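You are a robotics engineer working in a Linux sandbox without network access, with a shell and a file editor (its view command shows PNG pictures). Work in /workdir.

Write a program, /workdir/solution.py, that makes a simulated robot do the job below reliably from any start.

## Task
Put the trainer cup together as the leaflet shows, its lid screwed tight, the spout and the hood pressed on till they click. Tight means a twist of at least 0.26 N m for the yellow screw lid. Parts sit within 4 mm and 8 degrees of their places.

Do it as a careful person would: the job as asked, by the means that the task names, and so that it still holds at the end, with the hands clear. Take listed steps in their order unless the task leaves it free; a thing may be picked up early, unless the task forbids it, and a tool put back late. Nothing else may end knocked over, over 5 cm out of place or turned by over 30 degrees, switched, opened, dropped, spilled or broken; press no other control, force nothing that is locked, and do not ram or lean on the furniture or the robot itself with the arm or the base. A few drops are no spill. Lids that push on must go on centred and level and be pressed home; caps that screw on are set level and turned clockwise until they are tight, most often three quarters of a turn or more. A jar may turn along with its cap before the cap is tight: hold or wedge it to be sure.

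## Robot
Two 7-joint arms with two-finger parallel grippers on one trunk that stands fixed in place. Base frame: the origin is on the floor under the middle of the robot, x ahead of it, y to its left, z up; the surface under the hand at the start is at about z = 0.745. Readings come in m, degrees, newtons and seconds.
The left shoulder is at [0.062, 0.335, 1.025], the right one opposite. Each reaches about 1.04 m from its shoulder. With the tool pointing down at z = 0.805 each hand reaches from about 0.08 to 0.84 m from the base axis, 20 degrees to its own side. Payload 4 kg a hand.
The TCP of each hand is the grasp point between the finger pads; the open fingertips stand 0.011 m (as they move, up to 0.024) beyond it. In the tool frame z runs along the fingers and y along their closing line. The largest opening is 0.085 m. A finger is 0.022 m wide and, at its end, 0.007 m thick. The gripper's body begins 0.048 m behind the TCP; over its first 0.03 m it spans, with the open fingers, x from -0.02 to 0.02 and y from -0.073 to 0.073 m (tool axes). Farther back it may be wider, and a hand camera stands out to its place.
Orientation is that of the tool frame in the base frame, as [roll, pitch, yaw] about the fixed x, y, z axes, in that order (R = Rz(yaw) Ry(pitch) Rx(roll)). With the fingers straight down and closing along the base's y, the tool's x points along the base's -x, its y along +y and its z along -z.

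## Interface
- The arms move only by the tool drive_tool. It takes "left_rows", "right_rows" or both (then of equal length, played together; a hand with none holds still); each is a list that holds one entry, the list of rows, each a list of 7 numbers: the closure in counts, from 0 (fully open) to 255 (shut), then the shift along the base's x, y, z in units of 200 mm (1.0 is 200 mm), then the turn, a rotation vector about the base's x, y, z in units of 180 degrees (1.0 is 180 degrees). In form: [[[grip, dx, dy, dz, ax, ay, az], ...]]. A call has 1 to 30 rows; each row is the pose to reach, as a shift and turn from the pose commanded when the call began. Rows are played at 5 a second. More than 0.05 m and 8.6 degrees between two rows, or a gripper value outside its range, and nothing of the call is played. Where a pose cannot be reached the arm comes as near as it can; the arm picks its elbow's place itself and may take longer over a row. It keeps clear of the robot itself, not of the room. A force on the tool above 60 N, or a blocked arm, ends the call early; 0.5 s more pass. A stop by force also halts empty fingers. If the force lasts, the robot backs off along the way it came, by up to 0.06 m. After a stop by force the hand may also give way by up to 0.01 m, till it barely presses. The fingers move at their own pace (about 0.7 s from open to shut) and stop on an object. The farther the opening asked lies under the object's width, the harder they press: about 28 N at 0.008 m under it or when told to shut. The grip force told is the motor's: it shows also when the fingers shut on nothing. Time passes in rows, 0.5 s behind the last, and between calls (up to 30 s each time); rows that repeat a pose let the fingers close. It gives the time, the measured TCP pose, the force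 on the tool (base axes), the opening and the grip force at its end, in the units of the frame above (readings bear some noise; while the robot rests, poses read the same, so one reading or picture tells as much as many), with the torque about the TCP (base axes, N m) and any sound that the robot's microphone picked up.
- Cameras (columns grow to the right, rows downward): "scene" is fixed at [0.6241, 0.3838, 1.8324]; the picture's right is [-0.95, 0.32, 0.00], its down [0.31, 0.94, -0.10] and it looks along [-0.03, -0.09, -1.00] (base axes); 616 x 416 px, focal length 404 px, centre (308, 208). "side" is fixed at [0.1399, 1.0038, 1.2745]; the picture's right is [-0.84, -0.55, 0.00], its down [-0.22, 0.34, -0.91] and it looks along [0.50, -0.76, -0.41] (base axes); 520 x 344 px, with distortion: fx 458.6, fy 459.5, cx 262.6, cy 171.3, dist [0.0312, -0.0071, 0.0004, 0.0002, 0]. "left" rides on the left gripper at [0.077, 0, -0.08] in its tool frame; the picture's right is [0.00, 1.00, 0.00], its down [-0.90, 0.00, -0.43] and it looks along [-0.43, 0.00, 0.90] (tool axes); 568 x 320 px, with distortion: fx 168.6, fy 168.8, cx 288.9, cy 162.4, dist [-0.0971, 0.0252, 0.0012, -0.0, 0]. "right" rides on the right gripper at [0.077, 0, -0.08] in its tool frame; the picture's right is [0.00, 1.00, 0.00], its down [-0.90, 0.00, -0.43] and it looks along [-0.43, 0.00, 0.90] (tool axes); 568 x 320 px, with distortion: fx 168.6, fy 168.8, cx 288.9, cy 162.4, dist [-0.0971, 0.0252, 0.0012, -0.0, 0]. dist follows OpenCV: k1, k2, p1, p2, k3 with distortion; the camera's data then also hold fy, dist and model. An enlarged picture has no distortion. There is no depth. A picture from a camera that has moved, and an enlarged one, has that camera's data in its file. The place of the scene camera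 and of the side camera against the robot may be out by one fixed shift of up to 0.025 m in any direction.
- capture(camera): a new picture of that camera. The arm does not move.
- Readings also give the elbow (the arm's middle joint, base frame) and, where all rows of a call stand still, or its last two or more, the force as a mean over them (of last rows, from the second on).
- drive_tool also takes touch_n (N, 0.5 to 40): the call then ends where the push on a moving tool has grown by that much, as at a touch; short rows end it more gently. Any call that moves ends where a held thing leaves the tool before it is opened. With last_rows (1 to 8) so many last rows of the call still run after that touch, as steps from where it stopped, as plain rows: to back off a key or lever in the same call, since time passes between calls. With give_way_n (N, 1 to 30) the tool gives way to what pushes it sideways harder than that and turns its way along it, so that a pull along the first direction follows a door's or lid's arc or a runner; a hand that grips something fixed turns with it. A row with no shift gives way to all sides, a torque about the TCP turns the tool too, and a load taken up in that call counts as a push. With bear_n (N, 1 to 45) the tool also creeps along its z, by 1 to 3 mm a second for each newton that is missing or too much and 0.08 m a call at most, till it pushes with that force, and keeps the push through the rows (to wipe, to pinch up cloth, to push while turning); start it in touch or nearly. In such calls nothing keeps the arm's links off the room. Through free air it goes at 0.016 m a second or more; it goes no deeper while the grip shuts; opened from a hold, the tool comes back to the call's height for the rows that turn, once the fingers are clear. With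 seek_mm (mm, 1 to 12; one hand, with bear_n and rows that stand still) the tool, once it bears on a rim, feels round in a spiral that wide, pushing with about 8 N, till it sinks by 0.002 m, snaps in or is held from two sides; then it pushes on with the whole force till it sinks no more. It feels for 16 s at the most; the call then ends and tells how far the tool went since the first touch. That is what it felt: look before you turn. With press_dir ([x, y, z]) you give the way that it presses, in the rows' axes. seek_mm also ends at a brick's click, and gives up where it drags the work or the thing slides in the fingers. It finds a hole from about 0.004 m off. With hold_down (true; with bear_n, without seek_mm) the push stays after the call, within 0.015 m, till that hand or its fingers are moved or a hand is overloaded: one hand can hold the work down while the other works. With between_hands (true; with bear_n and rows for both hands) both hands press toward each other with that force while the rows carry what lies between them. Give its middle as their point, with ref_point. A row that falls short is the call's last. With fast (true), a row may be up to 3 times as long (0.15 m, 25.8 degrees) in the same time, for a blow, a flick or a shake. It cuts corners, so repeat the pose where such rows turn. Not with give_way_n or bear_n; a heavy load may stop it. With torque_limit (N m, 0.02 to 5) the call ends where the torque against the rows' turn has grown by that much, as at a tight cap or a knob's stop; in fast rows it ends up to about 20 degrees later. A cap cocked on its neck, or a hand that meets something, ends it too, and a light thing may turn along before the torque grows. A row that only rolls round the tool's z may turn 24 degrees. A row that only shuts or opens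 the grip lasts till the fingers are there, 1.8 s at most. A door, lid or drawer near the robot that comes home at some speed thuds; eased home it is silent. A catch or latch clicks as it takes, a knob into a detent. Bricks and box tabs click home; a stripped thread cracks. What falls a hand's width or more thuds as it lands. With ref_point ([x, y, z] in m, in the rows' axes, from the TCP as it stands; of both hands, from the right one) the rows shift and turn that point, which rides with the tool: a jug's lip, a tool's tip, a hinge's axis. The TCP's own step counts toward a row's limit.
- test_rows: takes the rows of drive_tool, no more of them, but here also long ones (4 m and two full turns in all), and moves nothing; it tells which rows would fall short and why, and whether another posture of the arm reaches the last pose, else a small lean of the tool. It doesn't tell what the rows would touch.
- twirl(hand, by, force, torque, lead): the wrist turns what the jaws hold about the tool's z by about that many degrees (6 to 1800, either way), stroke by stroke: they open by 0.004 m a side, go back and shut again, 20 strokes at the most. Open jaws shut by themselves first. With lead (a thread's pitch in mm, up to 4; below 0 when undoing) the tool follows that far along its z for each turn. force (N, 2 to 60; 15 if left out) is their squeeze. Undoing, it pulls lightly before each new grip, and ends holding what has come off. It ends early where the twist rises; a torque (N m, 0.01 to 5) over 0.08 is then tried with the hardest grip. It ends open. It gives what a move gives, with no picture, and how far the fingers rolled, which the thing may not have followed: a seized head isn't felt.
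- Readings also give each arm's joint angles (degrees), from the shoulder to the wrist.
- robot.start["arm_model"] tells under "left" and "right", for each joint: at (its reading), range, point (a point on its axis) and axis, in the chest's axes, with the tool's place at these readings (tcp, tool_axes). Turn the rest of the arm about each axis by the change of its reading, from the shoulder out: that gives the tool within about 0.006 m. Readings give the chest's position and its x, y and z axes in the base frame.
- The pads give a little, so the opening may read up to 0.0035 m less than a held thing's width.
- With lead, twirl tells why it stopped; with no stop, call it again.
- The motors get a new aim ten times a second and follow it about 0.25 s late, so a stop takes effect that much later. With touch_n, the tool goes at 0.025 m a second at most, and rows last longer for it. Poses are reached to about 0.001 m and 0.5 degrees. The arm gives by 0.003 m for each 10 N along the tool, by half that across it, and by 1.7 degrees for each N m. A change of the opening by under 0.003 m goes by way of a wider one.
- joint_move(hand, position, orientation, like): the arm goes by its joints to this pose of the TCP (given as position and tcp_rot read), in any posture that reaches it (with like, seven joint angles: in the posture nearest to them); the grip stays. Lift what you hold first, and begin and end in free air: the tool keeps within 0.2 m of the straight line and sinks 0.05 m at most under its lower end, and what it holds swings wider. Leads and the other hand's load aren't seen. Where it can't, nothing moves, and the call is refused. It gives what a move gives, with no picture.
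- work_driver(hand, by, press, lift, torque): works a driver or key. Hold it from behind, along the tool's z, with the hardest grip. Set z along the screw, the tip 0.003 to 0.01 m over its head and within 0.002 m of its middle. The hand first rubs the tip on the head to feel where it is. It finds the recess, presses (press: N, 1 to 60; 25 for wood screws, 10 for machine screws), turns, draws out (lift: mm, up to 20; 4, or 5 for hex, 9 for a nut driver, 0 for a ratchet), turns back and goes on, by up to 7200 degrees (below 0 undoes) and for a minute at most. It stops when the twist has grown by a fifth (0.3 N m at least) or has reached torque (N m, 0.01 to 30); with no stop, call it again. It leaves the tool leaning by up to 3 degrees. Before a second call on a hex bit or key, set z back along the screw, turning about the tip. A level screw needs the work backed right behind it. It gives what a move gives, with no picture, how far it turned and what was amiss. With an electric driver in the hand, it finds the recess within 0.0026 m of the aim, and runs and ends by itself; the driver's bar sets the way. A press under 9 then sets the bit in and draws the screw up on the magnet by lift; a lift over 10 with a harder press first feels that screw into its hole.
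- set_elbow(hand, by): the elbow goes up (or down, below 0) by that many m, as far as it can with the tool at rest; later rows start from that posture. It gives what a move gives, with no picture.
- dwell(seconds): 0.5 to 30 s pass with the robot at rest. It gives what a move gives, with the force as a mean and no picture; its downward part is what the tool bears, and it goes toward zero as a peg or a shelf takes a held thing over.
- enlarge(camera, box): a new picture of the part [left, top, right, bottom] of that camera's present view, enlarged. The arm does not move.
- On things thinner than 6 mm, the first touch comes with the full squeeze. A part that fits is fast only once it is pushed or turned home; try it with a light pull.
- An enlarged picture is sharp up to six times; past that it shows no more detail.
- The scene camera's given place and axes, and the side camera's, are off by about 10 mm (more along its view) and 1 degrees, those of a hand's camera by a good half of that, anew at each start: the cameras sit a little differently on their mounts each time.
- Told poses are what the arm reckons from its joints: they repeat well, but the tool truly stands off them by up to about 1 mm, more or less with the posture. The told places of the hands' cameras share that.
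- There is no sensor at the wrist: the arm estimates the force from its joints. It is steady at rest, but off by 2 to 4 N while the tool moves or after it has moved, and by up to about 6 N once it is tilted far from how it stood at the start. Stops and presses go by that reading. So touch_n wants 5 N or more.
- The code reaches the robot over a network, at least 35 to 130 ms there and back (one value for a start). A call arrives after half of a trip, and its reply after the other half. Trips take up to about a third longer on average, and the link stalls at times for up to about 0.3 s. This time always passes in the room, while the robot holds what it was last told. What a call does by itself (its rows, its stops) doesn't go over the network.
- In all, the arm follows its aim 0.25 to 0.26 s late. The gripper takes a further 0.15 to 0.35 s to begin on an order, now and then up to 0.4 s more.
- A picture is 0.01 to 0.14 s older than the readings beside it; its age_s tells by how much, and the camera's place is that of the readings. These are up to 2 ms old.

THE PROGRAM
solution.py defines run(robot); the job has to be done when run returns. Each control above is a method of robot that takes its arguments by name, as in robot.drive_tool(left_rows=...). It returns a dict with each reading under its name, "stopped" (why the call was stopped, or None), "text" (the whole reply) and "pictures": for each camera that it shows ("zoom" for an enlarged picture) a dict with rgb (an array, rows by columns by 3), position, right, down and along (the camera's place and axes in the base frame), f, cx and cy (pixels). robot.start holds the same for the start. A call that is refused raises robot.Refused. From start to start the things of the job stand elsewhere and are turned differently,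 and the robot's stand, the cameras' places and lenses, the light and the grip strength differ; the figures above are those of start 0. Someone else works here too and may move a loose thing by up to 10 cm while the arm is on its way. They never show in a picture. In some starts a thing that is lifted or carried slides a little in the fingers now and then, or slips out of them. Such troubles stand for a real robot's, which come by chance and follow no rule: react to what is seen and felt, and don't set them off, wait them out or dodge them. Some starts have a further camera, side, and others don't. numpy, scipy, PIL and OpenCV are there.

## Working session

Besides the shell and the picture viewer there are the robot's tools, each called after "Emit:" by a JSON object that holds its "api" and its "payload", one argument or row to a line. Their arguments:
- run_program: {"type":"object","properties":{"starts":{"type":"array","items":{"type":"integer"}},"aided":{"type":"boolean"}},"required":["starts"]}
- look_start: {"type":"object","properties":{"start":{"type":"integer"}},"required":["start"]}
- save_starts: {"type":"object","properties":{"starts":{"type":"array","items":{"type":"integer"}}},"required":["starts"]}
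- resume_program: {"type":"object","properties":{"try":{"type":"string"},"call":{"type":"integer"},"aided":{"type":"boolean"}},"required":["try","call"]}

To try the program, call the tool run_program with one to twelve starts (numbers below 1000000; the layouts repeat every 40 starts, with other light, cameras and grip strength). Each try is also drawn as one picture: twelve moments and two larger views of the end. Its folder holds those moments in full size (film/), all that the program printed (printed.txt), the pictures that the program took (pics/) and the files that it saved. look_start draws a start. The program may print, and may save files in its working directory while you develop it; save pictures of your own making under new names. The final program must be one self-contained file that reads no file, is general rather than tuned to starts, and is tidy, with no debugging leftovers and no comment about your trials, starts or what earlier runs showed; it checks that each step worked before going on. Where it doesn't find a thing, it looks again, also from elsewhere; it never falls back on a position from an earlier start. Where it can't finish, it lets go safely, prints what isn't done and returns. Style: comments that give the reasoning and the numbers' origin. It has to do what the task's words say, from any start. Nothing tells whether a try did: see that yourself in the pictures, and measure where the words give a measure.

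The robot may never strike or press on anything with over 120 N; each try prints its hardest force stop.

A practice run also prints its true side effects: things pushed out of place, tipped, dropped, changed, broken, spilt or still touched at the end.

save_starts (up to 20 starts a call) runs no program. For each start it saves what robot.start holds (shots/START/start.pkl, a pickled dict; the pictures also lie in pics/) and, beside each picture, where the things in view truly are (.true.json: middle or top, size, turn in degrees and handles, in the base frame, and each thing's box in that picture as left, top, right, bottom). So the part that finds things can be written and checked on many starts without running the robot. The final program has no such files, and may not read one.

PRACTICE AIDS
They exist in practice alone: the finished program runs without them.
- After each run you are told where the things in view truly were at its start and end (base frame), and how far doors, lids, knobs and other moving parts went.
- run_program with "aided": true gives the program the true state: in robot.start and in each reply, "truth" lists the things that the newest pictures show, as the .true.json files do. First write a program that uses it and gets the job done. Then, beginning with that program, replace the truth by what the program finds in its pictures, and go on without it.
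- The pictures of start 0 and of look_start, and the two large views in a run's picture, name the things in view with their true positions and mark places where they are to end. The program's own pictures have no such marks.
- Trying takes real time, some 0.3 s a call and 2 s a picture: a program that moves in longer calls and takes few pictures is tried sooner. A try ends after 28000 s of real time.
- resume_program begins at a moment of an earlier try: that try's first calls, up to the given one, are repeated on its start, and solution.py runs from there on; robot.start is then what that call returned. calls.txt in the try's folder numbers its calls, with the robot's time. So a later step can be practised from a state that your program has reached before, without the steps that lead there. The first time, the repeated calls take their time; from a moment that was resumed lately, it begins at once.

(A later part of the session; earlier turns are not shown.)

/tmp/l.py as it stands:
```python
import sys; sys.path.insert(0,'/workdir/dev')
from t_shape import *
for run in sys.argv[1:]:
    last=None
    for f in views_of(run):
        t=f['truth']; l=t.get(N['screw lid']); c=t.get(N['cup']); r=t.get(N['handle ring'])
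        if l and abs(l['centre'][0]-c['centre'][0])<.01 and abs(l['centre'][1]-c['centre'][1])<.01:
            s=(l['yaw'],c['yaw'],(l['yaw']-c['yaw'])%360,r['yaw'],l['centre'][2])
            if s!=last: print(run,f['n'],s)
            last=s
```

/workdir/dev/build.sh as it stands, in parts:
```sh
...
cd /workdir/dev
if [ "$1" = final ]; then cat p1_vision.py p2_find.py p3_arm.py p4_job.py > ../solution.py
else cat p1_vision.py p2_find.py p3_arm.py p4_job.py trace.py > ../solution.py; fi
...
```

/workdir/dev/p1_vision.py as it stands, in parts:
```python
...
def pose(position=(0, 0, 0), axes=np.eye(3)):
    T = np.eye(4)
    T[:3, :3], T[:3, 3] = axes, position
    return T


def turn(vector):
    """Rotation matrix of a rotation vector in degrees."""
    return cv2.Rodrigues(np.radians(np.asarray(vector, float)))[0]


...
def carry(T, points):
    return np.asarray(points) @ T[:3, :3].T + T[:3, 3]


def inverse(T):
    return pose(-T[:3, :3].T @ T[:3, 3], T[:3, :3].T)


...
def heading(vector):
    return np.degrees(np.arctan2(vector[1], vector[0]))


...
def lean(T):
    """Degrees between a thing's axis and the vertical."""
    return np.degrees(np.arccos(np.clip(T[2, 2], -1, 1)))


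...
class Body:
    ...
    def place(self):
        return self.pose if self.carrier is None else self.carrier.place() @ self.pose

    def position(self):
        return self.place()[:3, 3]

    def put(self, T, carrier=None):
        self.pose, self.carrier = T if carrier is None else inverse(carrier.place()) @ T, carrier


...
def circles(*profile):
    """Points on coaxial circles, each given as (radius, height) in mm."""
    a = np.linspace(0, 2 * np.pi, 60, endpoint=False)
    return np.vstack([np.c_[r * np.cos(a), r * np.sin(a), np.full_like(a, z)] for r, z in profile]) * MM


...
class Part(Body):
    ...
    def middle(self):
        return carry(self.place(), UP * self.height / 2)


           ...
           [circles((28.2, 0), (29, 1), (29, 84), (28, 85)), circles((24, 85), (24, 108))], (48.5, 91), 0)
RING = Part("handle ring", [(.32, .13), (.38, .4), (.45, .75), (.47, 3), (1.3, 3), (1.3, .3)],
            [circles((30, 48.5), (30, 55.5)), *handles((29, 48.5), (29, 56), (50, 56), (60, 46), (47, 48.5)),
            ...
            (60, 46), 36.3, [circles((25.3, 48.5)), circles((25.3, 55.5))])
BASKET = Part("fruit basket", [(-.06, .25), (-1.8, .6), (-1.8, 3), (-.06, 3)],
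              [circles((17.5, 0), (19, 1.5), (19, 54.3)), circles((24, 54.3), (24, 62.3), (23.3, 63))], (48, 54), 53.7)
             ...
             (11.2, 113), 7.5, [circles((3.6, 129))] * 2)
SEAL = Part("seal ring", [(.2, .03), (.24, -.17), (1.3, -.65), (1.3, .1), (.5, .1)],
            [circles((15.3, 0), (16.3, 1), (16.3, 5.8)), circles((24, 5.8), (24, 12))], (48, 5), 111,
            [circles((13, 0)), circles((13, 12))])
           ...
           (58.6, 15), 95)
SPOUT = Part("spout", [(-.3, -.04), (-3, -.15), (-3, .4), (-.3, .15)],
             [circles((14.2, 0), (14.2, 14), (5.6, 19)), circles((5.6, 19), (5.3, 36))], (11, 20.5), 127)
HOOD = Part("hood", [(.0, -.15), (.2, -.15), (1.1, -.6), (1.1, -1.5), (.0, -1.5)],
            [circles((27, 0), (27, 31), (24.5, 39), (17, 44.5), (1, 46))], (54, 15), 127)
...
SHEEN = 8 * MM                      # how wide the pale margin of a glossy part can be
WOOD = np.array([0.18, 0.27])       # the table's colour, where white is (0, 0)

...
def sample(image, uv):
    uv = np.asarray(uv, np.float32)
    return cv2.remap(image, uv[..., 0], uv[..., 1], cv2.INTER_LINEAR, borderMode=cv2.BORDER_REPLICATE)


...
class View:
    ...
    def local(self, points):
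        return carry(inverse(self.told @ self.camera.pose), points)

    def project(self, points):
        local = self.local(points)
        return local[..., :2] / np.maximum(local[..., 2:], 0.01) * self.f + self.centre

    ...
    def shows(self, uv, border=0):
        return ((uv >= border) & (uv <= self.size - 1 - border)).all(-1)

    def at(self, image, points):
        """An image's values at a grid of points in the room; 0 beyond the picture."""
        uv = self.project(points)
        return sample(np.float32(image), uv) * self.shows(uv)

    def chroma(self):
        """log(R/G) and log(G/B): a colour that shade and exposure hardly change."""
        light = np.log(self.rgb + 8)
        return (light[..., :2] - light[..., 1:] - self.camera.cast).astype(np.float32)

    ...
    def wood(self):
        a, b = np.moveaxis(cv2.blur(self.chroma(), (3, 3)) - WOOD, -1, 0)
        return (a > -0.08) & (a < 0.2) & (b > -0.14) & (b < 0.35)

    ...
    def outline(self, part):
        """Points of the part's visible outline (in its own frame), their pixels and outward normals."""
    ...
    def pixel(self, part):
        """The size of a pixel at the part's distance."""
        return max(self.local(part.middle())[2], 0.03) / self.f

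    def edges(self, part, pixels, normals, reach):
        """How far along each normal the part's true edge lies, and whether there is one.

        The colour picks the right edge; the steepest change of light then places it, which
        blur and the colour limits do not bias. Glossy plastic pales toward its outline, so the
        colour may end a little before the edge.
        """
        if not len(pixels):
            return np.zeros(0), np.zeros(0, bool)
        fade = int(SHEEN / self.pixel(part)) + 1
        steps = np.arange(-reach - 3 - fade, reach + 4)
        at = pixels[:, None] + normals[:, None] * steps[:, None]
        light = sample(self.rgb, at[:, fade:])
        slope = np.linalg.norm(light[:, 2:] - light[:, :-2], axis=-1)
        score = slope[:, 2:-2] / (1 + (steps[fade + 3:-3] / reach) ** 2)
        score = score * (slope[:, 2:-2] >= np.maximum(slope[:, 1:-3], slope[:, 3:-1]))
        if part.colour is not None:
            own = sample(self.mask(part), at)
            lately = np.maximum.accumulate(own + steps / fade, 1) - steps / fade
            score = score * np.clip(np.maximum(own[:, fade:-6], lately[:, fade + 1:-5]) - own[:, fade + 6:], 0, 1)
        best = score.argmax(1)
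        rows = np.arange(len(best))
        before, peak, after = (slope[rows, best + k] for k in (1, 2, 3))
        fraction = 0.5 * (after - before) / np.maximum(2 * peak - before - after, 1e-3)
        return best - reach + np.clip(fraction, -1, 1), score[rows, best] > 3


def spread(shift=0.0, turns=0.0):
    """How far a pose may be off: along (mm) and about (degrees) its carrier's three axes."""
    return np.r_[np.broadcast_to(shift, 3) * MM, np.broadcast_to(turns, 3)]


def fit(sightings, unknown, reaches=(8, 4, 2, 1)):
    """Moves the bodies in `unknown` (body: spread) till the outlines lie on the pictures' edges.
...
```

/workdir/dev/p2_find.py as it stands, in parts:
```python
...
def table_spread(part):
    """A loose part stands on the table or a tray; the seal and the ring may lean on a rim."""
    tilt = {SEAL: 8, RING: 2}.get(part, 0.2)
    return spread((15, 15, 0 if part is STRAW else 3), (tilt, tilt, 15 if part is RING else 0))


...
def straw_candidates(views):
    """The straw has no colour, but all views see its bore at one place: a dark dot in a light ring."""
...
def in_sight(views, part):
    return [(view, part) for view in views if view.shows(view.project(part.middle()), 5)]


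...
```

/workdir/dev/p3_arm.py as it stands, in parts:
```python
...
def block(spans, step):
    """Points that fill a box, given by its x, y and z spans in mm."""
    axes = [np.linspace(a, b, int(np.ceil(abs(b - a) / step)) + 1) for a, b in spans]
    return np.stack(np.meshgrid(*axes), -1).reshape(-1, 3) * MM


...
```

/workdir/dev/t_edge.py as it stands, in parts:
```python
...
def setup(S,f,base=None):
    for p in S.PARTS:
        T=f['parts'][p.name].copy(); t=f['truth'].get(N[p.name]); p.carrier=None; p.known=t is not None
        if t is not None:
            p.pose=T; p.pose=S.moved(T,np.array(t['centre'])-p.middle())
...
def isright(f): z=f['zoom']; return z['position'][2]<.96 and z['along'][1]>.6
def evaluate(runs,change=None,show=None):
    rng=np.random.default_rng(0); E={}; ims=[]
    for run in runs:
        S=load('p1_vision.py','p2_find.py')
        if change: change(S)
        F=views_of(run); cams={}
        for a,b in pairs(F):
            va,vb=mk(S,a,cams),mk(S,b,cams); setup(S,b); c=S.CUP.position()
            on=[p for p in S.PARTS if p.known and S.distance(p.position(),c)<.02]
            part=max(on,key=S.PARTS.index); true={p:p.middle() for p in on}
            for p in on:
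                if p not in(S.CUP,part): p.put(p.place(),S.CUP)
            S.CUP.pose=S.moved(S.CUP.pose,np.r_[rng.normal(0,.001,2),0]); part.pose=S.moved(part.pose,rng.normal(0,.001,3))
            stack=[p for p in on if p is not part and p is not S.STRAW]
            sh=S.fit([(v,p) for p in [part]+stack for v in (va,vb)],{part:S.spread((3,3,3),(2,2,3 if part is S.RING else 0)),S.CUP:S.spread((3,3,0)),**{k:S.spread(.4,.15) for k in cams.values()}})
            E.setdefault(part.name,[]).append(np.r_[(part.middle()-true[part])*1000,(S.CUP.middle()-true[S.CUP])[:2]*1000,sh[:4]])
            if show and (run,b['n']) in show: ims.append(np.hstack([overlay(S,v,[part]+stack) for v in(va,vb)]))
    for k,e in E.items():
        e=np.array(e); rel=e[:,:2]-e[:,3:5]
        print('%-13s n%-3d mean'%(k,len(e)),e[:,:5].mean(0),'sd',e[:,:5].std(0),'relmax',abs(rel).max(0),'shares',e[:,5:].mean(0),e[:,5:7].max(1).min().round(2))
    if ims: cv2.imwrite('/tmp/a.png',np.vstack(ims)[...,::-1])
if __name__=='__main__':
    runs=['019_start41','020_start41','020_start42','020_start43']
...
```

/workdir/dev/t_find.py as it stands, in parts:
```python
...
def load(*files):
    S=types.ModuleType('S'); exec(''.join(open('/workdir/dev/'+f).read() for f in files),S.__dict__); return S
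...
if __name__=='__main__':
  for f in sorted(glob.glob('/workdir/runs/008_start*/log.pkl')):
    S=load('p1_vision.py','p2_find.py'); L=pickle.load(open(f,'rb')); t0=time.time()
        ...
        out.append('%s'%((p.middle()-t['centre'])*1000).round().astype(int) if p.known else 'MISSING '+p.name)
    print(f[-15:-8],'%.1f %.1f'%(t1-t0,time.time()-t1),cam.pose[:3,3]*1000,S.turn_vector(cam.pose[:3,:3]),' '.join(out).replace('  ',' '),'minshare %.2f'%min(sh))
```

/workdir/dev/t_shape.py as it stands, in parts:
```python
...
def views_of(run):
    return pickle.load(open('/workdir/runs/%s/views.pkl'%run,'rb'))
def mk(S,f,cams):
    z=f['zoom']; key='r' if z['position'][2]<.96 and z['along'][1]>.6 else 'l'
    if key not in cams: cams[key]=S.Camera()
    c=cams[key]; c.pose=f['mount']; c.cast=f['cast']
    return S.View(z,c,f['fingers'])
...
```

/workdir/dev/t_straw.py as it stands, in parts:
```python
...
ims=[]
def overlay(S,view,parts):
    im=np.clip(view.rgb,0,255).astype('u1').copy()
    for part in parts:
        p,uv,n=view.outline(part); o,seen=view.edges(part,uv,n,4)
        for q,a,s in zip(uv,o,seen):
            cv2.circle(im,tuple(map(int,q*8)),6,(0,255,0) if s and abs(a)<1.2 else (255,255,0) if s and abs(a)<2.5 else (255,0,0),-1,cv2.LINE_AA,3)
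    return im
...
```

```bash
cd /workdir
python3 - <<'EOF'
import re
p='/workdir/dev/p1_vision.py'; s=open(p).read()
s=s.replace("[(.32, .13), (.38, .4), (.45, .75), (.47, 3), (1.3, 3), (1.3, .3)]","[(.32, .13), (.38, .4), (.45, .75), (.47, 3), (1.3, 3), (1.3, .8), (.8, .25)]")
s=s.replace("[(-.06, .25), (-1.8, .6), (-1.8, 3), (-.06, 3)]","[(-.06, .25), (-.7, .4), (-1.8, 1), (-1.8, 3), (-.06, 3)]")
s=s.replace("[(.2, .03), (.24, -.17), (1.3, -.65), (1.3, .1), (.5, .1)]","[(.2, .03), (.24, -.17), (1.3, -.85), (2.3, -.85), (2.3, .8), (1.2, .55), (.8, .2), (.5, .1)]")
s=s.replace("[(-.3, -.04), (-3, -.15), (-3, .4), (-.3, .15)]","[(-.3, -.04), (-3, -.15), (-3, .9), (-1.2, .7), (-.7, .38), (-.3, .15)]")
s=s.replace("[(.0, -.15), (.2, -.15), (1.1, -.6), (1.1, -1.5), (.0, -1.5)]","[(0, -.15), (.2, -.15), (1.4, -.9), (1.4, -1.8), (0, -1.8)]")
open(p,'w').write(s)
EOF
cat > dev/t_loose.py <<'EOF'
"""single-view fits of loose parts against the truth, over recorded runs"""
import sys; sys.path.insert(0,'/workdir/dev')
from t_edge import *
def evaluate(runs,names,show=True,change=None):
    rng=np.random.default_rng(0); ims=[]
    for run in runs:
        S=load('p1_vision.py','p2_find.py')
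        if change: change(S)
        F=views_of(run); cams={}; last=[f for f in F if not isright(f)][-1]
        for f in F:
            if isright(f): continue
            f['cast']=last['cast']; f['mount']=last['mount']
            v=mk(S,f,cams); f['parts']={k:S.pose(T[:3,3],S.turn([0,0,S.heading(T[:3,0])])) for k,T in f['parts'].items()}; setup(S,f)
            for p in S.PARTS:
                t=f['truth'].get(N[p.name])
                if p.name not in names or t is None or t['n']<f['n']-1 or p.position()[2]>.756 or f['n']<15 or v.pixel(p)>.0006 or not v.shows(v.project(p.middle()),40): continue
                true=p.middle(); p.pose=S.pose([*(true[:2]+rng.normal(0,.002,2)),S.TABLE+.002])
                sh=S.fit([(v,p)],{p:S.table_spread(p)})
                print(run,f['n'],p.name,'d %.0f'%(v.local(true)[2]*1000),(p.middle()-true)*1000,'lean %.1f/%s'%(S.lean(p.place()),t['tilt']),'share %.2f'%sh[0],'z %.0f'%((true[2]-p.height/2-S.TABLE)*1000))
                uv=v.project(p.middle()).astype(int); im=cv2.copyMakeBorder(overlay(S,v,[p]),200,200,200,200,0); ims.append(im[uv[1]+70:uv[1]+330,uv[0]+70:uv[0]+330])
    while len(ims)%6: ims.append(ims[0]*0)
    cv2.imwrite('/tmp/a.png',np.vstack([np.hstack(ims[i:i+6]) for i in range(0,min(len(ims),18),6)])[...,::-1])
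if __name__=='__main__':
    evaluate(sorted(r.split('/')[-1] for r in glob.glob('/workdir/runs/'+sys.argv[1])),sys.argv[2].split(','))
EOF
python3 dev/t_loose.py '021_*' 'seal ring,spout'
```

```text
021_start41 17 spout d 302 [2.49 0.9  4.58] lean 0.0/0 share 0.89 z 0
021_start41 102 seal ring d 211 [-1.03  1.58 -1.6 ] lean 9.6/10 share 0.96 z 2
021_start42 101 seal ring d 207 [-0.96 -0.17 -2.62] lean 0.2/0 share 0.93 z 0
021_start42 104 seal ring d 123 [-1.04 -0.02 -0.84] lean 0.8/0 share 0.91 z 0
021_start43 91 seal ring d 204 [-0.74  1.49 -4.12] lean 2.0/0 share 0.93 z 0
021_start43 94 seal ring d 112 [-0.47  1.06 -0.96] lean 0.8/0 share 0.91 z 0
021_start43 182 spout d 194 [0.92 0.03 2.99] lean 0.1/0 share 0.92 z 0
021_start43 191 spout d 199 [0.72 0.1  2.78] lean 0.0/0 share 0.91 z 0
021_start43 200 spout d 199 [0.76 0.17 2.88] lean 0.1/0 share 0.90 z 0
021_start43 203 spout d 122 [0.03 0.49 0.28] lean 0.1/0 share 0.96 z 0
021_start44 17 seal ring d 286 [ 0.2   1.74 -5.63] lean 1.0/0 share 0.90 z 0
021_start44 20 seal ring d 205 [-0.23  2.27 -4.07] lean 1.0/0 share 0.96 z 0
021_start44 108 seal ring d 213 [ 0.12 -0.23 -1.42] lean 2.0/0 share 0.85 z 0
021_start44 111 seal ring d 133 [-0.06 -0.06 -0.34] lean 1.0/0 share 0.87 z 0
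021_start45 20 spout d 206 [-0.51 -0.95  0.11] lean 0.0/0 share 0.77 z 4
021_start45 56 seal ring d 257 [-2.76 -4.68 -6.91] lean 0.9/0 share 0.91 z 0
021_start45 59 seal ring d 179 [-3.17 -4.83 -3.82] lean 0.6/0 share 0.94 z 0
021_start46 103 seal ring d 215 [-1.33  1.42 -3.38] lean 0.8/0 share 0.89 z 0
021_start46 106 seal ring d 129 [-1.16  1.23 -0.78] lean 0.9/0 share 0.94 z 0
021_start46 110 seal ring d 210 [-1.04  1.31 -2.73] lean 1.6/0 share 0.82 z 0
021_start46 113 seal ring d 129 [-1.27  1.29 -0.84] lean 1.0/0 share 0.90 z 0
021_start46 117 seal ring d 212 [-0.87  1.61 -2.1 ] lean 2.0/0 share 0.80 z 0
021_start46 120 seal ring d 129 [-1.13  1.37 -0.78] lean 1.0/0 share 0.93 z 0
021_start46 124 seal ring d 210 [-0.63  1.59 -1.67] lean 2.3/0 share 0.81 z 0
021_start46 127 seal ring d 130 [-1.48  1.09 -0.78] lean 0.8/0 share 0.92 z 0
021_start46 131 seal ring d 210 [-0.65  1.22 -1.8 ] lean 2.1/0 share 0.82 z 0
021_start46 134 seal ring d 129 [-1.44  1.18 -0.7 ] lean 0.8/0 share 0.91 z 0
021_start46 138 seal ring d 209 [-0.62  1.31 -1.76] lean 2.2/0 share 0.80 z 0
021_start46 141 seal ring d 128 [-1.18  1.3  -0.58] lean 1.1/0 share 0.88 z 0
```

View /tmp/a.png

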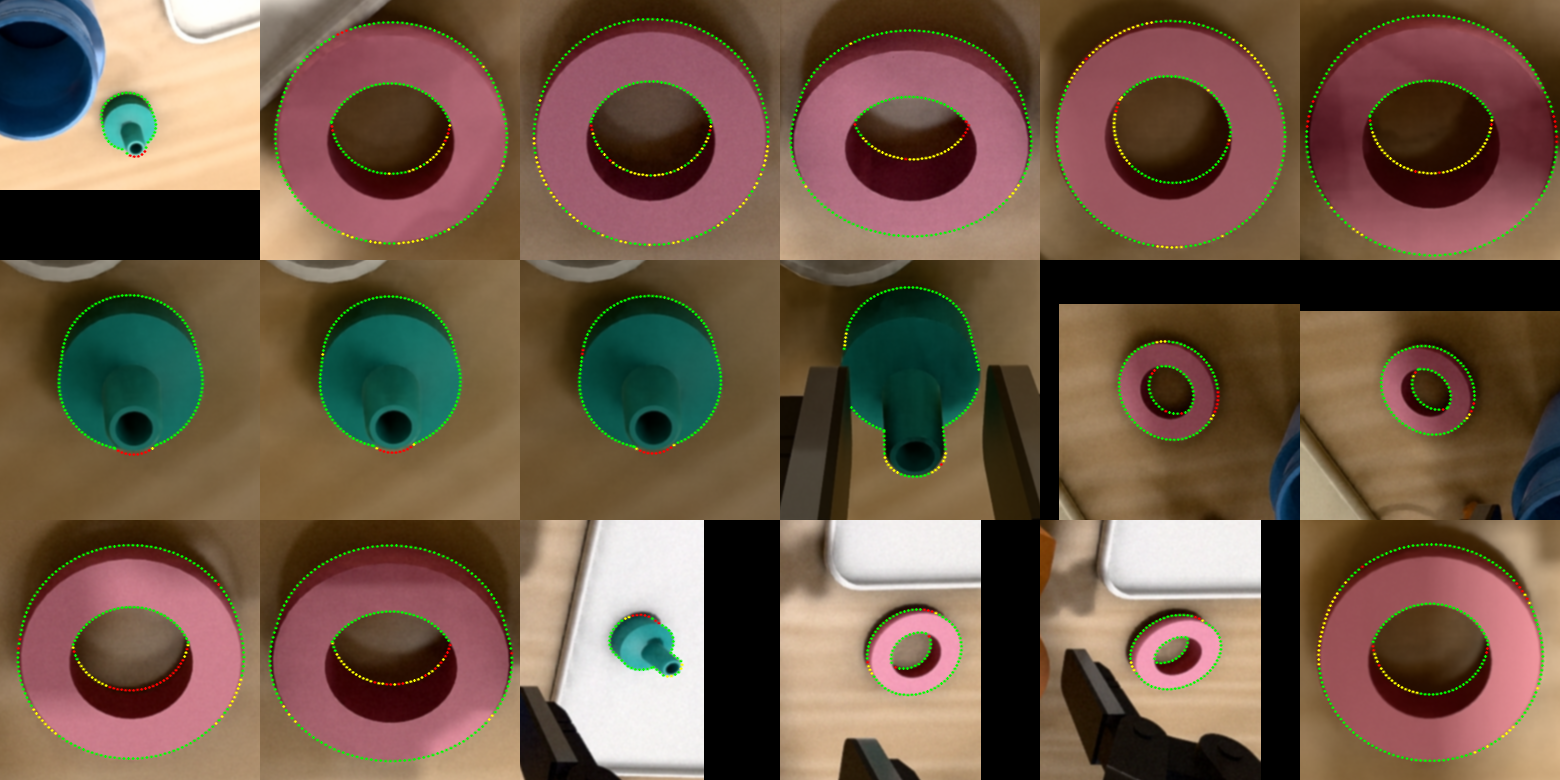

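```bash
cd /workdir && sed -i 's/\[circles((15.3, 0), (16.3, 1), (16.3, 5.8)), circles((24, 5.8), (24, 12))\], (48, 5), 111,/[circles((15.3, 0), (16.3, 1), (16.3, 5.8)), circles((23.8, 5.8), (23.8, 12))], (48, 6.2), 111,/; s/circles((14.2, 0), (14.2, 14), (5.6, 19))/circles((14.35, 0), (14.35, 14), (5.6, 19))/' dev/p1_vision.py && cat > dev/t_straw2.py <<'EOF'
import sys; sys.path.insert(0,'/workdir/dev')
from t_edge import *
ims=[]
for run in sorted(r.split('/')[-1] for r in glob.glob('/workdir/runs/'+sys.argv[1])):
    S=load('p1_vision.py','p2_find.py'); F=views_of(run); cams={}
    after=[f for f in F if f['n']>15 and not isright(f)][0]
    F=[f for f in F if f['n']<=14]
    for f in F: f['cast']=after['cast']; f['mount']=after['mount']
    views=[mk(S,f,cams) for f in F]
    for p in S.PARTS:
        p.pose=after['parts'][p.name]; p.known=p is not S.STRAW
    t=after['truth'].get(N['straw']); p=S.STRAW; out=[]
    for T in S.straw_candidates(views):
        p.put(T); s=S.in_sight(views,p)
        if not s: continue
        sh=S.fit(s,{p:S.table_spread(p)},(4,2,1)); e=np.linalg.norm((p.middle()-t['centre'])[:2])*1000
        out.append('%s e%.0f %s'%('*' if e<5 else ' ',e,(np.array(sh)*100).astype(int)))
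        if run.endswith('45') and len(ims)<10:
            for v,_ in s[-2:]:
                uv=v.project(p.middle()).astype(int); im=cv2.copyMakeBorder(overlay(S,v,[p]),200,200,200,200,0); ims.append(cv2.resize(im[uv[1]+120:uv[1]+280,uv[0]+120:uv[0]+280],None,fx=2,fy=2))
    print(run,*out,sep='\n   ')
while len(ims)%5: ims.append(ims[0]*0)
if ims: cv2.imwrite('/tmp/a.png',np.vstack([np.hstack(ims[i:i+5]) for i in range(0,len(ims),5)])[...,::-1])
EOF
python3 dev/t_straw2.py '021_*'; grep -n "straw" runs/021_start45/trace.txt | cut -c1-150 | head -20
```

```text
021_start41
     e658 [55 40]
   * e1 [77 60 84 76 61 70 59]
     e295 [43 10 32 36 37 14]
     e314 [30 34 11 54 43 51 30]
     e217 [57 58  8 14  0]
021_start42
   * e1 [92 90 72 54 57 84 50]
     e341 [37 59 38 51]
     e285 [49 47 45 57]
     e368 [38 62 45 50]
     e206 [39 50  0]
021_start43
   * e1 [73 75 90 93 64 87 51]
     e280 [27 27 53 50 49 29]
     e631 [71 29]
     e263 [38 41 37 53 12]
     e164 [52 33 59 45 57 28 13]
021_start44
   * e3 [68 64 86 84 52 71  0]
     e176 [32 41 62]
     e66 [64 46 34 48  0]
     e179 [51 31 47 70 58 26]
     e616 [ 0  0 40 41 60 36]
021_start45
   * e1 [86 75 87 66  0 19]
     e106 [71 64 55 30 72]
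     e281 [38 28 59 36  0]
     e384 [31 29 25 49 40 43]
     e436 [47 26 38]
021_start46
   * e3 [82 66 66 73 56 85  0]
     e276 [30 28 33]
     e326 [47 40 36  0  0]
     e311 [53  0 22]
     e289 [42 52 32 55]
24:  24.6 #14    locate straw True [629.5 665.  749. ] lean 0 err[66.4 81.9  0.5] tilt 0.1/0
181: 138.0 #90   > join straw
182: 138.0 #90    > pick straw
183: 138.0 #90     > plan_grip straw
186: 143.1 #92     locate straw False [629.5 665.  749. ] lean 0 err[66.4 81.9  0.5] tilt 0.1/0
188: 143.1 #93           straw [630.4 665.2 749. ] lean 0.1 err[67.3 82.2  0.5] tilt 0.1/0 
189: 143.1 #93     > search straw
192: 149.0 #99      locate straw True [720.8 415.2 749. ] lean 0 err[ 157.8 -167.7    0.5] tilt 0.1/0
193: 149.0 #99     > plan_grip straw
196: 153.4 #101    locate straw False [720.8 415.2 749. ] lean 0 err[ 157.8 -167.7    0.5] tilt 0.1/0
198: 153.4 #102          straw [720.9 415.2 749. ] lean 0.1 err[ 157.9 -167.7    0.5] tilt 0.1/0 
199: 153.4 #102    > search straw
202: 159.2 #108     locate straw True [775.2 320.4 749. ] lean 0 err[ 212.1 -262.5    0.5] tilt 0.1/0
203: 159.2 #108    > plan_grip straw
206: 162.9 #110    locate straw True [822.7 401.  749. ] lean 0 err[ 259.7 -182.     0.5] tilt 0.0/0
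209: 162.9 #110    > plan_grip straw
212: 165.3 #112    locate straw True [855.1 463.  749. ] lean 0 err[ 292.1 -120.     0.5] tilt 0.0/0
213: 165.3 #112    > plan_grip straw
216: 167.4 #114    locate straw True [880.4 325.4 749. ] lean 0 err[ 317.5 -257.6    0.5] tilt 0.1/0
217: 167.4 #114    > plan_grip straw
```

View /tmp/a.png

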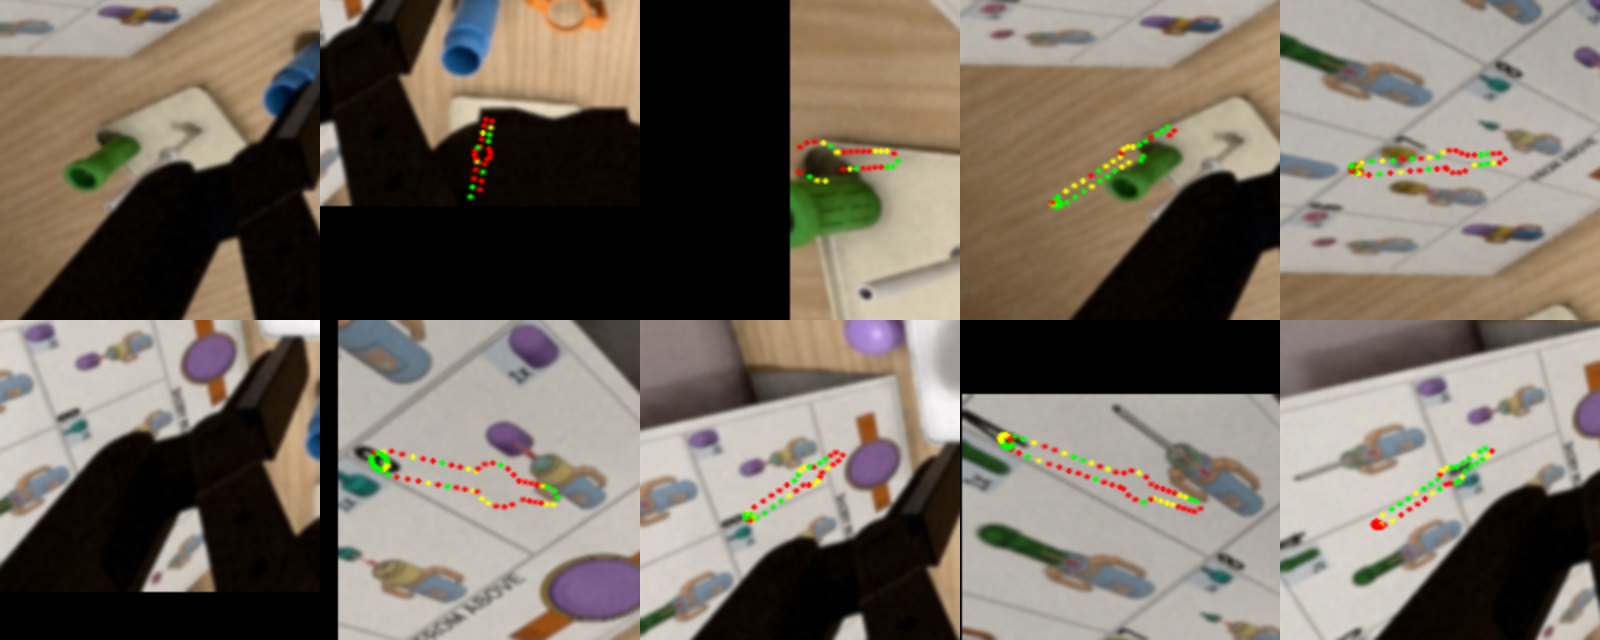

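```bash
cd /workdir && cat > dev/t_straw3.py <<'EOF'
import sys; sys.path.insert(0,'/workdir/dev')
from t_edge import *
def feats(S,v):
    p=S.STRAW; pts,uv,n=v.outline(p)
    if len(uv)<15: return None
    light=np.log(v.rgb+8); k=max(1.2,.0012/v.pixel(p))
    d=np.linalg.norm(S.sample(light,(uv+n*k)[None])[0]-S.sample(light,(uv-n*k)[None])[0],axis=-1)
    top=S.carry(p.place(),S.UP*p.height); g=np.log(v.rgb.min(-1)+8)
    ring=v.at(g,(top+S.circles((4.8,0))[::8])[None])[0]; dot=np.median(ring)-v.at(g,top[None,None])[0,0]
    ax=S.carry(p.place(),np.outer(np.linspace(.06,.12,12),S.UP))[None]
    return np.median(d)*100,dot*100,v.at(v.wood(),ax).mean()*100, v.pixel(p)*1e4
for run in sorted(r.split('/')[-1] for r in glob.glob('/workdir/runs/'+sys.argv[1])):
    S=load('p1_vision.py','p2_find.py'); F=views_of(run); cams={}
    after=[f for f in F if f['n']>15 and not isright(f)][0]
    F=[f for f in F if f['n']<=14]
    for f in F: f['cast']=after['cast']; f['mount']=after['mount']
    views=[mk(S,f,cams) for f in F]
    for p in S.PARTS:
        p.pose=after['parts'][p.name]; p.known=p is not S.STRAW
    t=after['truth'].get(N['straw']); p=S.STRAW; out=[]
    for T in S.straw_candidates(views)[:3]:
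        p.put(T); s=S.in_sight(views,p)
        if not s: continue
        sh=S.fit(s,{p:S.table_spread(p)},(4,2,1)); e=np.linalg.norm((p.middle()-t['centre'])[:2])*1000
        f=np.array([x for x in [feats(S,v) for v,_ in s] if x]).astype(int)
        out.append('%s e%.0f edge%s dot%s wood%s px%s'%('*' if e<5 else ' ',e,*f.T))
    print(run,*out,sep='\n   ')
EOF
python3 dev/t_straw3.py '021_*'
```

```text
021_start41
     e658 edge[8 7] dot[26 48] wood[ 67 100] px[25 22]
   * e1 edge[42 46 72 53 18 23 23] dot[ 10  37  72 162 -11   0 -16] wood[34 92  0  0  0  0  0] px[22 13 21 12 24 14 26]
     e295 edge[ 3  0 21  2 13  0] dot[ 4  0 35 40  5  0] wood[0 0 0 0 0 0] px[19 16 18 11 23 14]
021_start42
   * e1 edge[156 129  49  35  24  31  40] dot[149 189  52  89  -7   0  -7] wood[9 7 0 0 0 0 0] px[19 11 19 11 23 14 28]
     e341 edge[ 1  4  1 12] dot[-2 46  0 38] wood[0 0 0 0] px[19 17 10 23]
     e285 edge[ 5 34 20 42] dot[  0 101 107  53] wood[ 0 20 16 27] px[19 18 11 24]
021_start43
   * e1 edge[ 49  66 146 122  34  36  20] dot[ 19  38 127 193  -8 -46 -12] wood[ 0 28  0  0  0  0  0] px[21 12 19 11 22 13 25]
     e280 edge[ 0  0 66 40 29  4] dot[  0   0 115 142  53   0] wood[ 0  0 42 71 25  0] px[20 16 17 10 21 12]
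     e631 edge[22  8] dot[63 50] wood[  8 100] px[24 21]
021_start44
   * e3 edge[49 34 87 39 17 15] dot[ 71 189 116 127  13   0] wood[0 0 0 0 0 0] px[19 11 18 11 22 13]
     e176 edge[ 1 28 71] dot[ 0 25 40] wood[ 0 11  8] px[17 19 27]
     e66 edge[43 18  7  7] dot[68 89  0  6] wood[ 54  52  58 100] px[19 11 17 21]
021_start45
   * e1 edge[122  72  41  40  15] dot[ 95 162  34  99   0] wood[58 69  0  0 90] px[21 12 21 13 30]
     e106 edge[87 55  8 11  9] dot[82 98 -3  0  5] wood[ 34  58  99  16 100] px[19 11 20 12 26]
     e281 edge[31  8 33  2] dot[48 46  0  8] wood[0 0 4 0] px[18 11 17 21]
021_start46
   * e3 edge[60 43 39 38 20 24] dot[ 68 164  51 109  -4   0] wood[0 0 0 0 0 0] px[20 11 19 11 23 13]
     e276 edge[ 7 12 12] dot[-257   34   -1] wood[2 0 0] px[17 18 25]
     e326 edge[55  8  2  4] dot[ 81  94 -12   0] wood[100 100 100  50] px[23 14 24 31]
```

```bash
cd /workdir && python3 - <<'EOF'
p='/workdir/dev/p1_vision.py'; s=open(p).read()
old="""        return best - reach + np.clip(fraction, -1, 1), score[rows, best] > 3
"""
new="""        # Above the pictures' grain; with no colour to go by, above the wood's grain too.
        faint = 3 if part.colour is not None else 3 + FAINT * light.mean((1, 2))
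        return best - reach + np.clip(fraction, -1, 1), score[rows, best] > faint
"""
assert old in s
s=s.replace(old,new).replace("WOOD = np.array","FAINT = 0.1\nWOOD = np.array")
open(p,'w').write(s)
EOF
cat > dev/t_straw4.py <<'EOF'
import sys; sys.path.insert(0,'/workdir/dev')
from t_edge import *
for run in sorted(r.split('/')[-1] for r in glob.glob('/workdir/runs/'+sys.argv[1])):
    S=load('p1_vision.py','p2_find.py','p3_arm.py'); F0=views_of(run); cams={}
    after=[f for f in F0 if f['n']>15 and not isright(f)][0]
    F=[f for f in F0 if f['n']<=14]
    for f in F: f['cast']=after['cast']; f['mount']=after['mount']
    views=[mk(S,f,cams) for f in F]
    mount=S.pose((.077,0,-.08),np.array([[0,1,0],[-.9,0,-.43],[-.43,0,.9]]).T/[1,.9974,.9974])
    for v in views: v.fingers=v.fingers+[S.carry(v.told@S.inverse(mount),S.block(((-22,22),(-45,45),(-85,-47)),99))]
    for p in S.PARTS:
        p.pose=after['parts'][p.name]; p.known=p is not S.STRAW
    t=after['truth'].get(N['straw']); p=S.STRAW; C=S.straw_candidates(views)
    for faint in (.06,.12,.2):
      S.FAINT=faint; out=[]
      for T in C:
        p.put(T); s=[x for x in S.in_sight(views,p) if len(x[0].outline(p)[0])>=15]
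        if not s: continue
        sh=S.fit(s,{p:S.table_spread(p)},(4,2,1)); e=np.linalg.norm((p.middle()-t['centre'])[:2])*1000
        out.append('%s%2.0f/%2.0f(%d)'%('*' if e<5 else ' ',np.mean(sh)*100,max(sh)*100,len(sh)))
      close=[]
      for f in F0:
        tt=f['truth'].get(N['straw'])
        if f['n']>15 and tt and tt['n']>=f['n']-1:
            v=mk(S,f,{}); f['parts']={k:S.pose(T[:3,3],S.turn([0,0,S.heading(T[:3,0])])) for k,T in f['parts'].items()}
            keep={q:q.pose for q in S.PARTS}; setup(S,f)
            if v.pixel(p)<.0006 and v.shows(v.project(p.middle()),60) and len(v.outline(p)[0])>15: close.append('%s%.0f'%('r' if isright(f) else 'l',100*S.fit([(v,p)],{p:S.spread(2,1)})[0]))
            for q in S.PARTS: q.pose=keep[q]; q.known=q is not p
      print(run,faint,*out,'|',*close[:12])
EOF
python3 dev/t_straw4.py '021_*'
```

```text
021_start41 0.06  23/25(2) *66/80(7)  24/38(6)  34/52(7)  32/58(4) | l92 l86 l99 r84 l96
021_start41 0.12  19/21(2) *61/75(7)  21/33(6)  30/48(7)  26/46(4) | l73 l76 l98 r58 l96
021_start41 0.2  19/21(2) *53/68(7)  15/29(6)  26/46(7)  26/50(4) | l70 l72 l89 r72 l96
021_start42 0.06 *68/82(6)  28/47(4)  47/54(4)  41/62(4)  39/52(2) | l79 l66 l93 l93 r79 l98 r74 r93
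021_start42 0.12 *64/80(6)  26/47(4)  42/53(4)  41/57(4)  32/46(2) | l69 l52 l88 l90 r75 l98 r74 r93
021_start42 0.2 *63/82(6)  22/46(4)  37/47(4)  34/50(4)  32/46(2) | l58 l46 l88 l89 r70 l98 r74 r93
021_start43 0.06 *74/91(7)  38/54(6)  34/51(2)  29/46(5)  44/67(6) | l94 l90 l99 r43 l96 r87 r70 r76 r74 l85 l54 r81
021_start43 0.12 *70/89(7)  36/50(6)  20/27(2)  29/46(5)  42/67(6) | l85 l80 l91 r41 l96 r83 r78 r80 r79 l85 l52 r79
021_start43 0.2 *65/78(7)  32/48(6)  20/27(2)  19/37(5)  32/52(6) | l69 l75 l74 r37 l96 r68 r62 r56 r71 l85 l52 r77
021_start44 0.06 *62/76(6)  42/66(3)  32/51(4)  27/58(6)  37/57(4) | l91 l67 l75 r80 l96 r74 r100 l0 r78 l100 r47
021_start44 0.12 *54/63(6)  40/66(3)  25/47(4)  20/44(6)  38/52(4) | l74 l62 l73 r78 l96 r74 r100 l0 r83 l100 r47
021_start44 0.2 *51/63(6)  38/69(3)  21/47(4)  15/42(6)  34/48(4) | l66 l61 l65 r73 l96 r74 r100 l0 r73 l100 r47
021_start45 0.06 *76/87(4)  44/73(5)  35/55(4)  23/39(6)  25/32(3) |
021_start45 0.12 *71/82(4)  36/69(5)  34/55(4)  21/42(6)  25/28(3) |
021_start45 0.2 *67/82(4)  36/69(5)  27/41(4)  18/39(6)  19/25(3) |
021_start46 0.06 *64/74(6)  30/32(3)  20/33(3)  24/53(3)  44/55(4) | l91 l82 l94 r81 l100 r34
021_start46 0.12 *60/72(6)  28/33(3)  17/29(3)  22/48(3)  37/48(4) | l73 l75 l82 r79 l100 r34
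021_start46 0.2 *55/72(6)  28/37(3)  19/33(3)  17/42(3)  35/46(4) | l68 l71 l73 r72 l100 r40
```

```bash
cd /workdir && cat > dev/t_bear.py <<'EOF'
import sys; sys.path.insert(0,'/workdir/dev')
from t_edge import *
ims=[]
for run in sorted(r.split('/')[-1] for r in glob.glob('/workdir/runs/'+sys.argv[1])):
    S=load('p1_vision.py','p2_find.py'); F=views_of(run); cams={}
    R=[f for f in F if isright(f)]; row=[]; seen=set()
    for f,g in list(zip(R,R[1:]))[1:]:
        t=f['truth'][N['cup']]
        if t['yaw'] in seen or len(row)>=5: continue
        seen.add(t['yaw']); v=mk(S,f,cams); c=g['parts']['cup'][:3,3]
        angle,height=np.meshgrid(np.radians(np.arange(-80,80,.5)),np.arange(85,0,-.4)*1e-3)
        P=np.dstack([.029*np.sin(angle),-.029*np.cos(angle),height])+c
        im=np.clip(S.sample(v.rgb,v.project(P)),0,255).astype('u1'); a=v.at(v.chroma()[...,0],P)
        b=(a>.3)&(abs(angle)<np.radians(62)); 
        for cs in cv2.findContours(np.uint8(b),0,2)[0]: cv2.polylines(im,[cs],True,(255,0,0))
        m=np.degrees(angle[b].mean()) if b.any() else 999
        cv2.putText(im,'%s n%d yaw %s  %.1f %.3f'%(run[-2:],f['n'],t['yaw'],m,b.mean()),(3,14),0,.5,(255,255,0)); row.append(im)
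    ims.append(np.hstack(row+[row[0]*0]*(5-len(row))))
cv2.imwrite('/tmp/a.png',np.vstack(ims)[...,::-1])
EOF
python3 dev/t_bear.py '021_*'; grep -h -A0 "< bear_angle\|> bear_angle" runs/021_start4[256]/trace.txt | cut -c1-80
```

```text
  71.2 #36    > bear_angle
--
  71.2 #37    < bear_angle np.float64(-3.6440677966101696)
--
  80.4 #42    > bear_angle
--
  80.4 #43    < bear_angle np.float64(-0.7981012658227845)
--
  72.3 #36    > bear_angle
--
  81.6 #42    > bear_angle
--
  81.6 #43    < bear_angle np.float64(65.92045454545455)
--
  88.2 #47    > bear_angle
--
  88.2 #48    < bear_angle np.float64(29.185245901639345)
--
  93.3 #52    > bear_angle
--
  93.3 #53    < bear_angle np.float64(2.131818181818181)
--
  72.8 #36    > bear_angle
--
  72.8 #37    < bear_angle np.float64(56.81818181818182)
--
  81.8 #42    > bear_angle
--
  81.8 #43    < bear_angle np.float64(20.660676532769553)
--
  87.0 #47    > bear_angle
--
  87.0 #48    < bear_angle np.float64(-0.10783768760422466)
```

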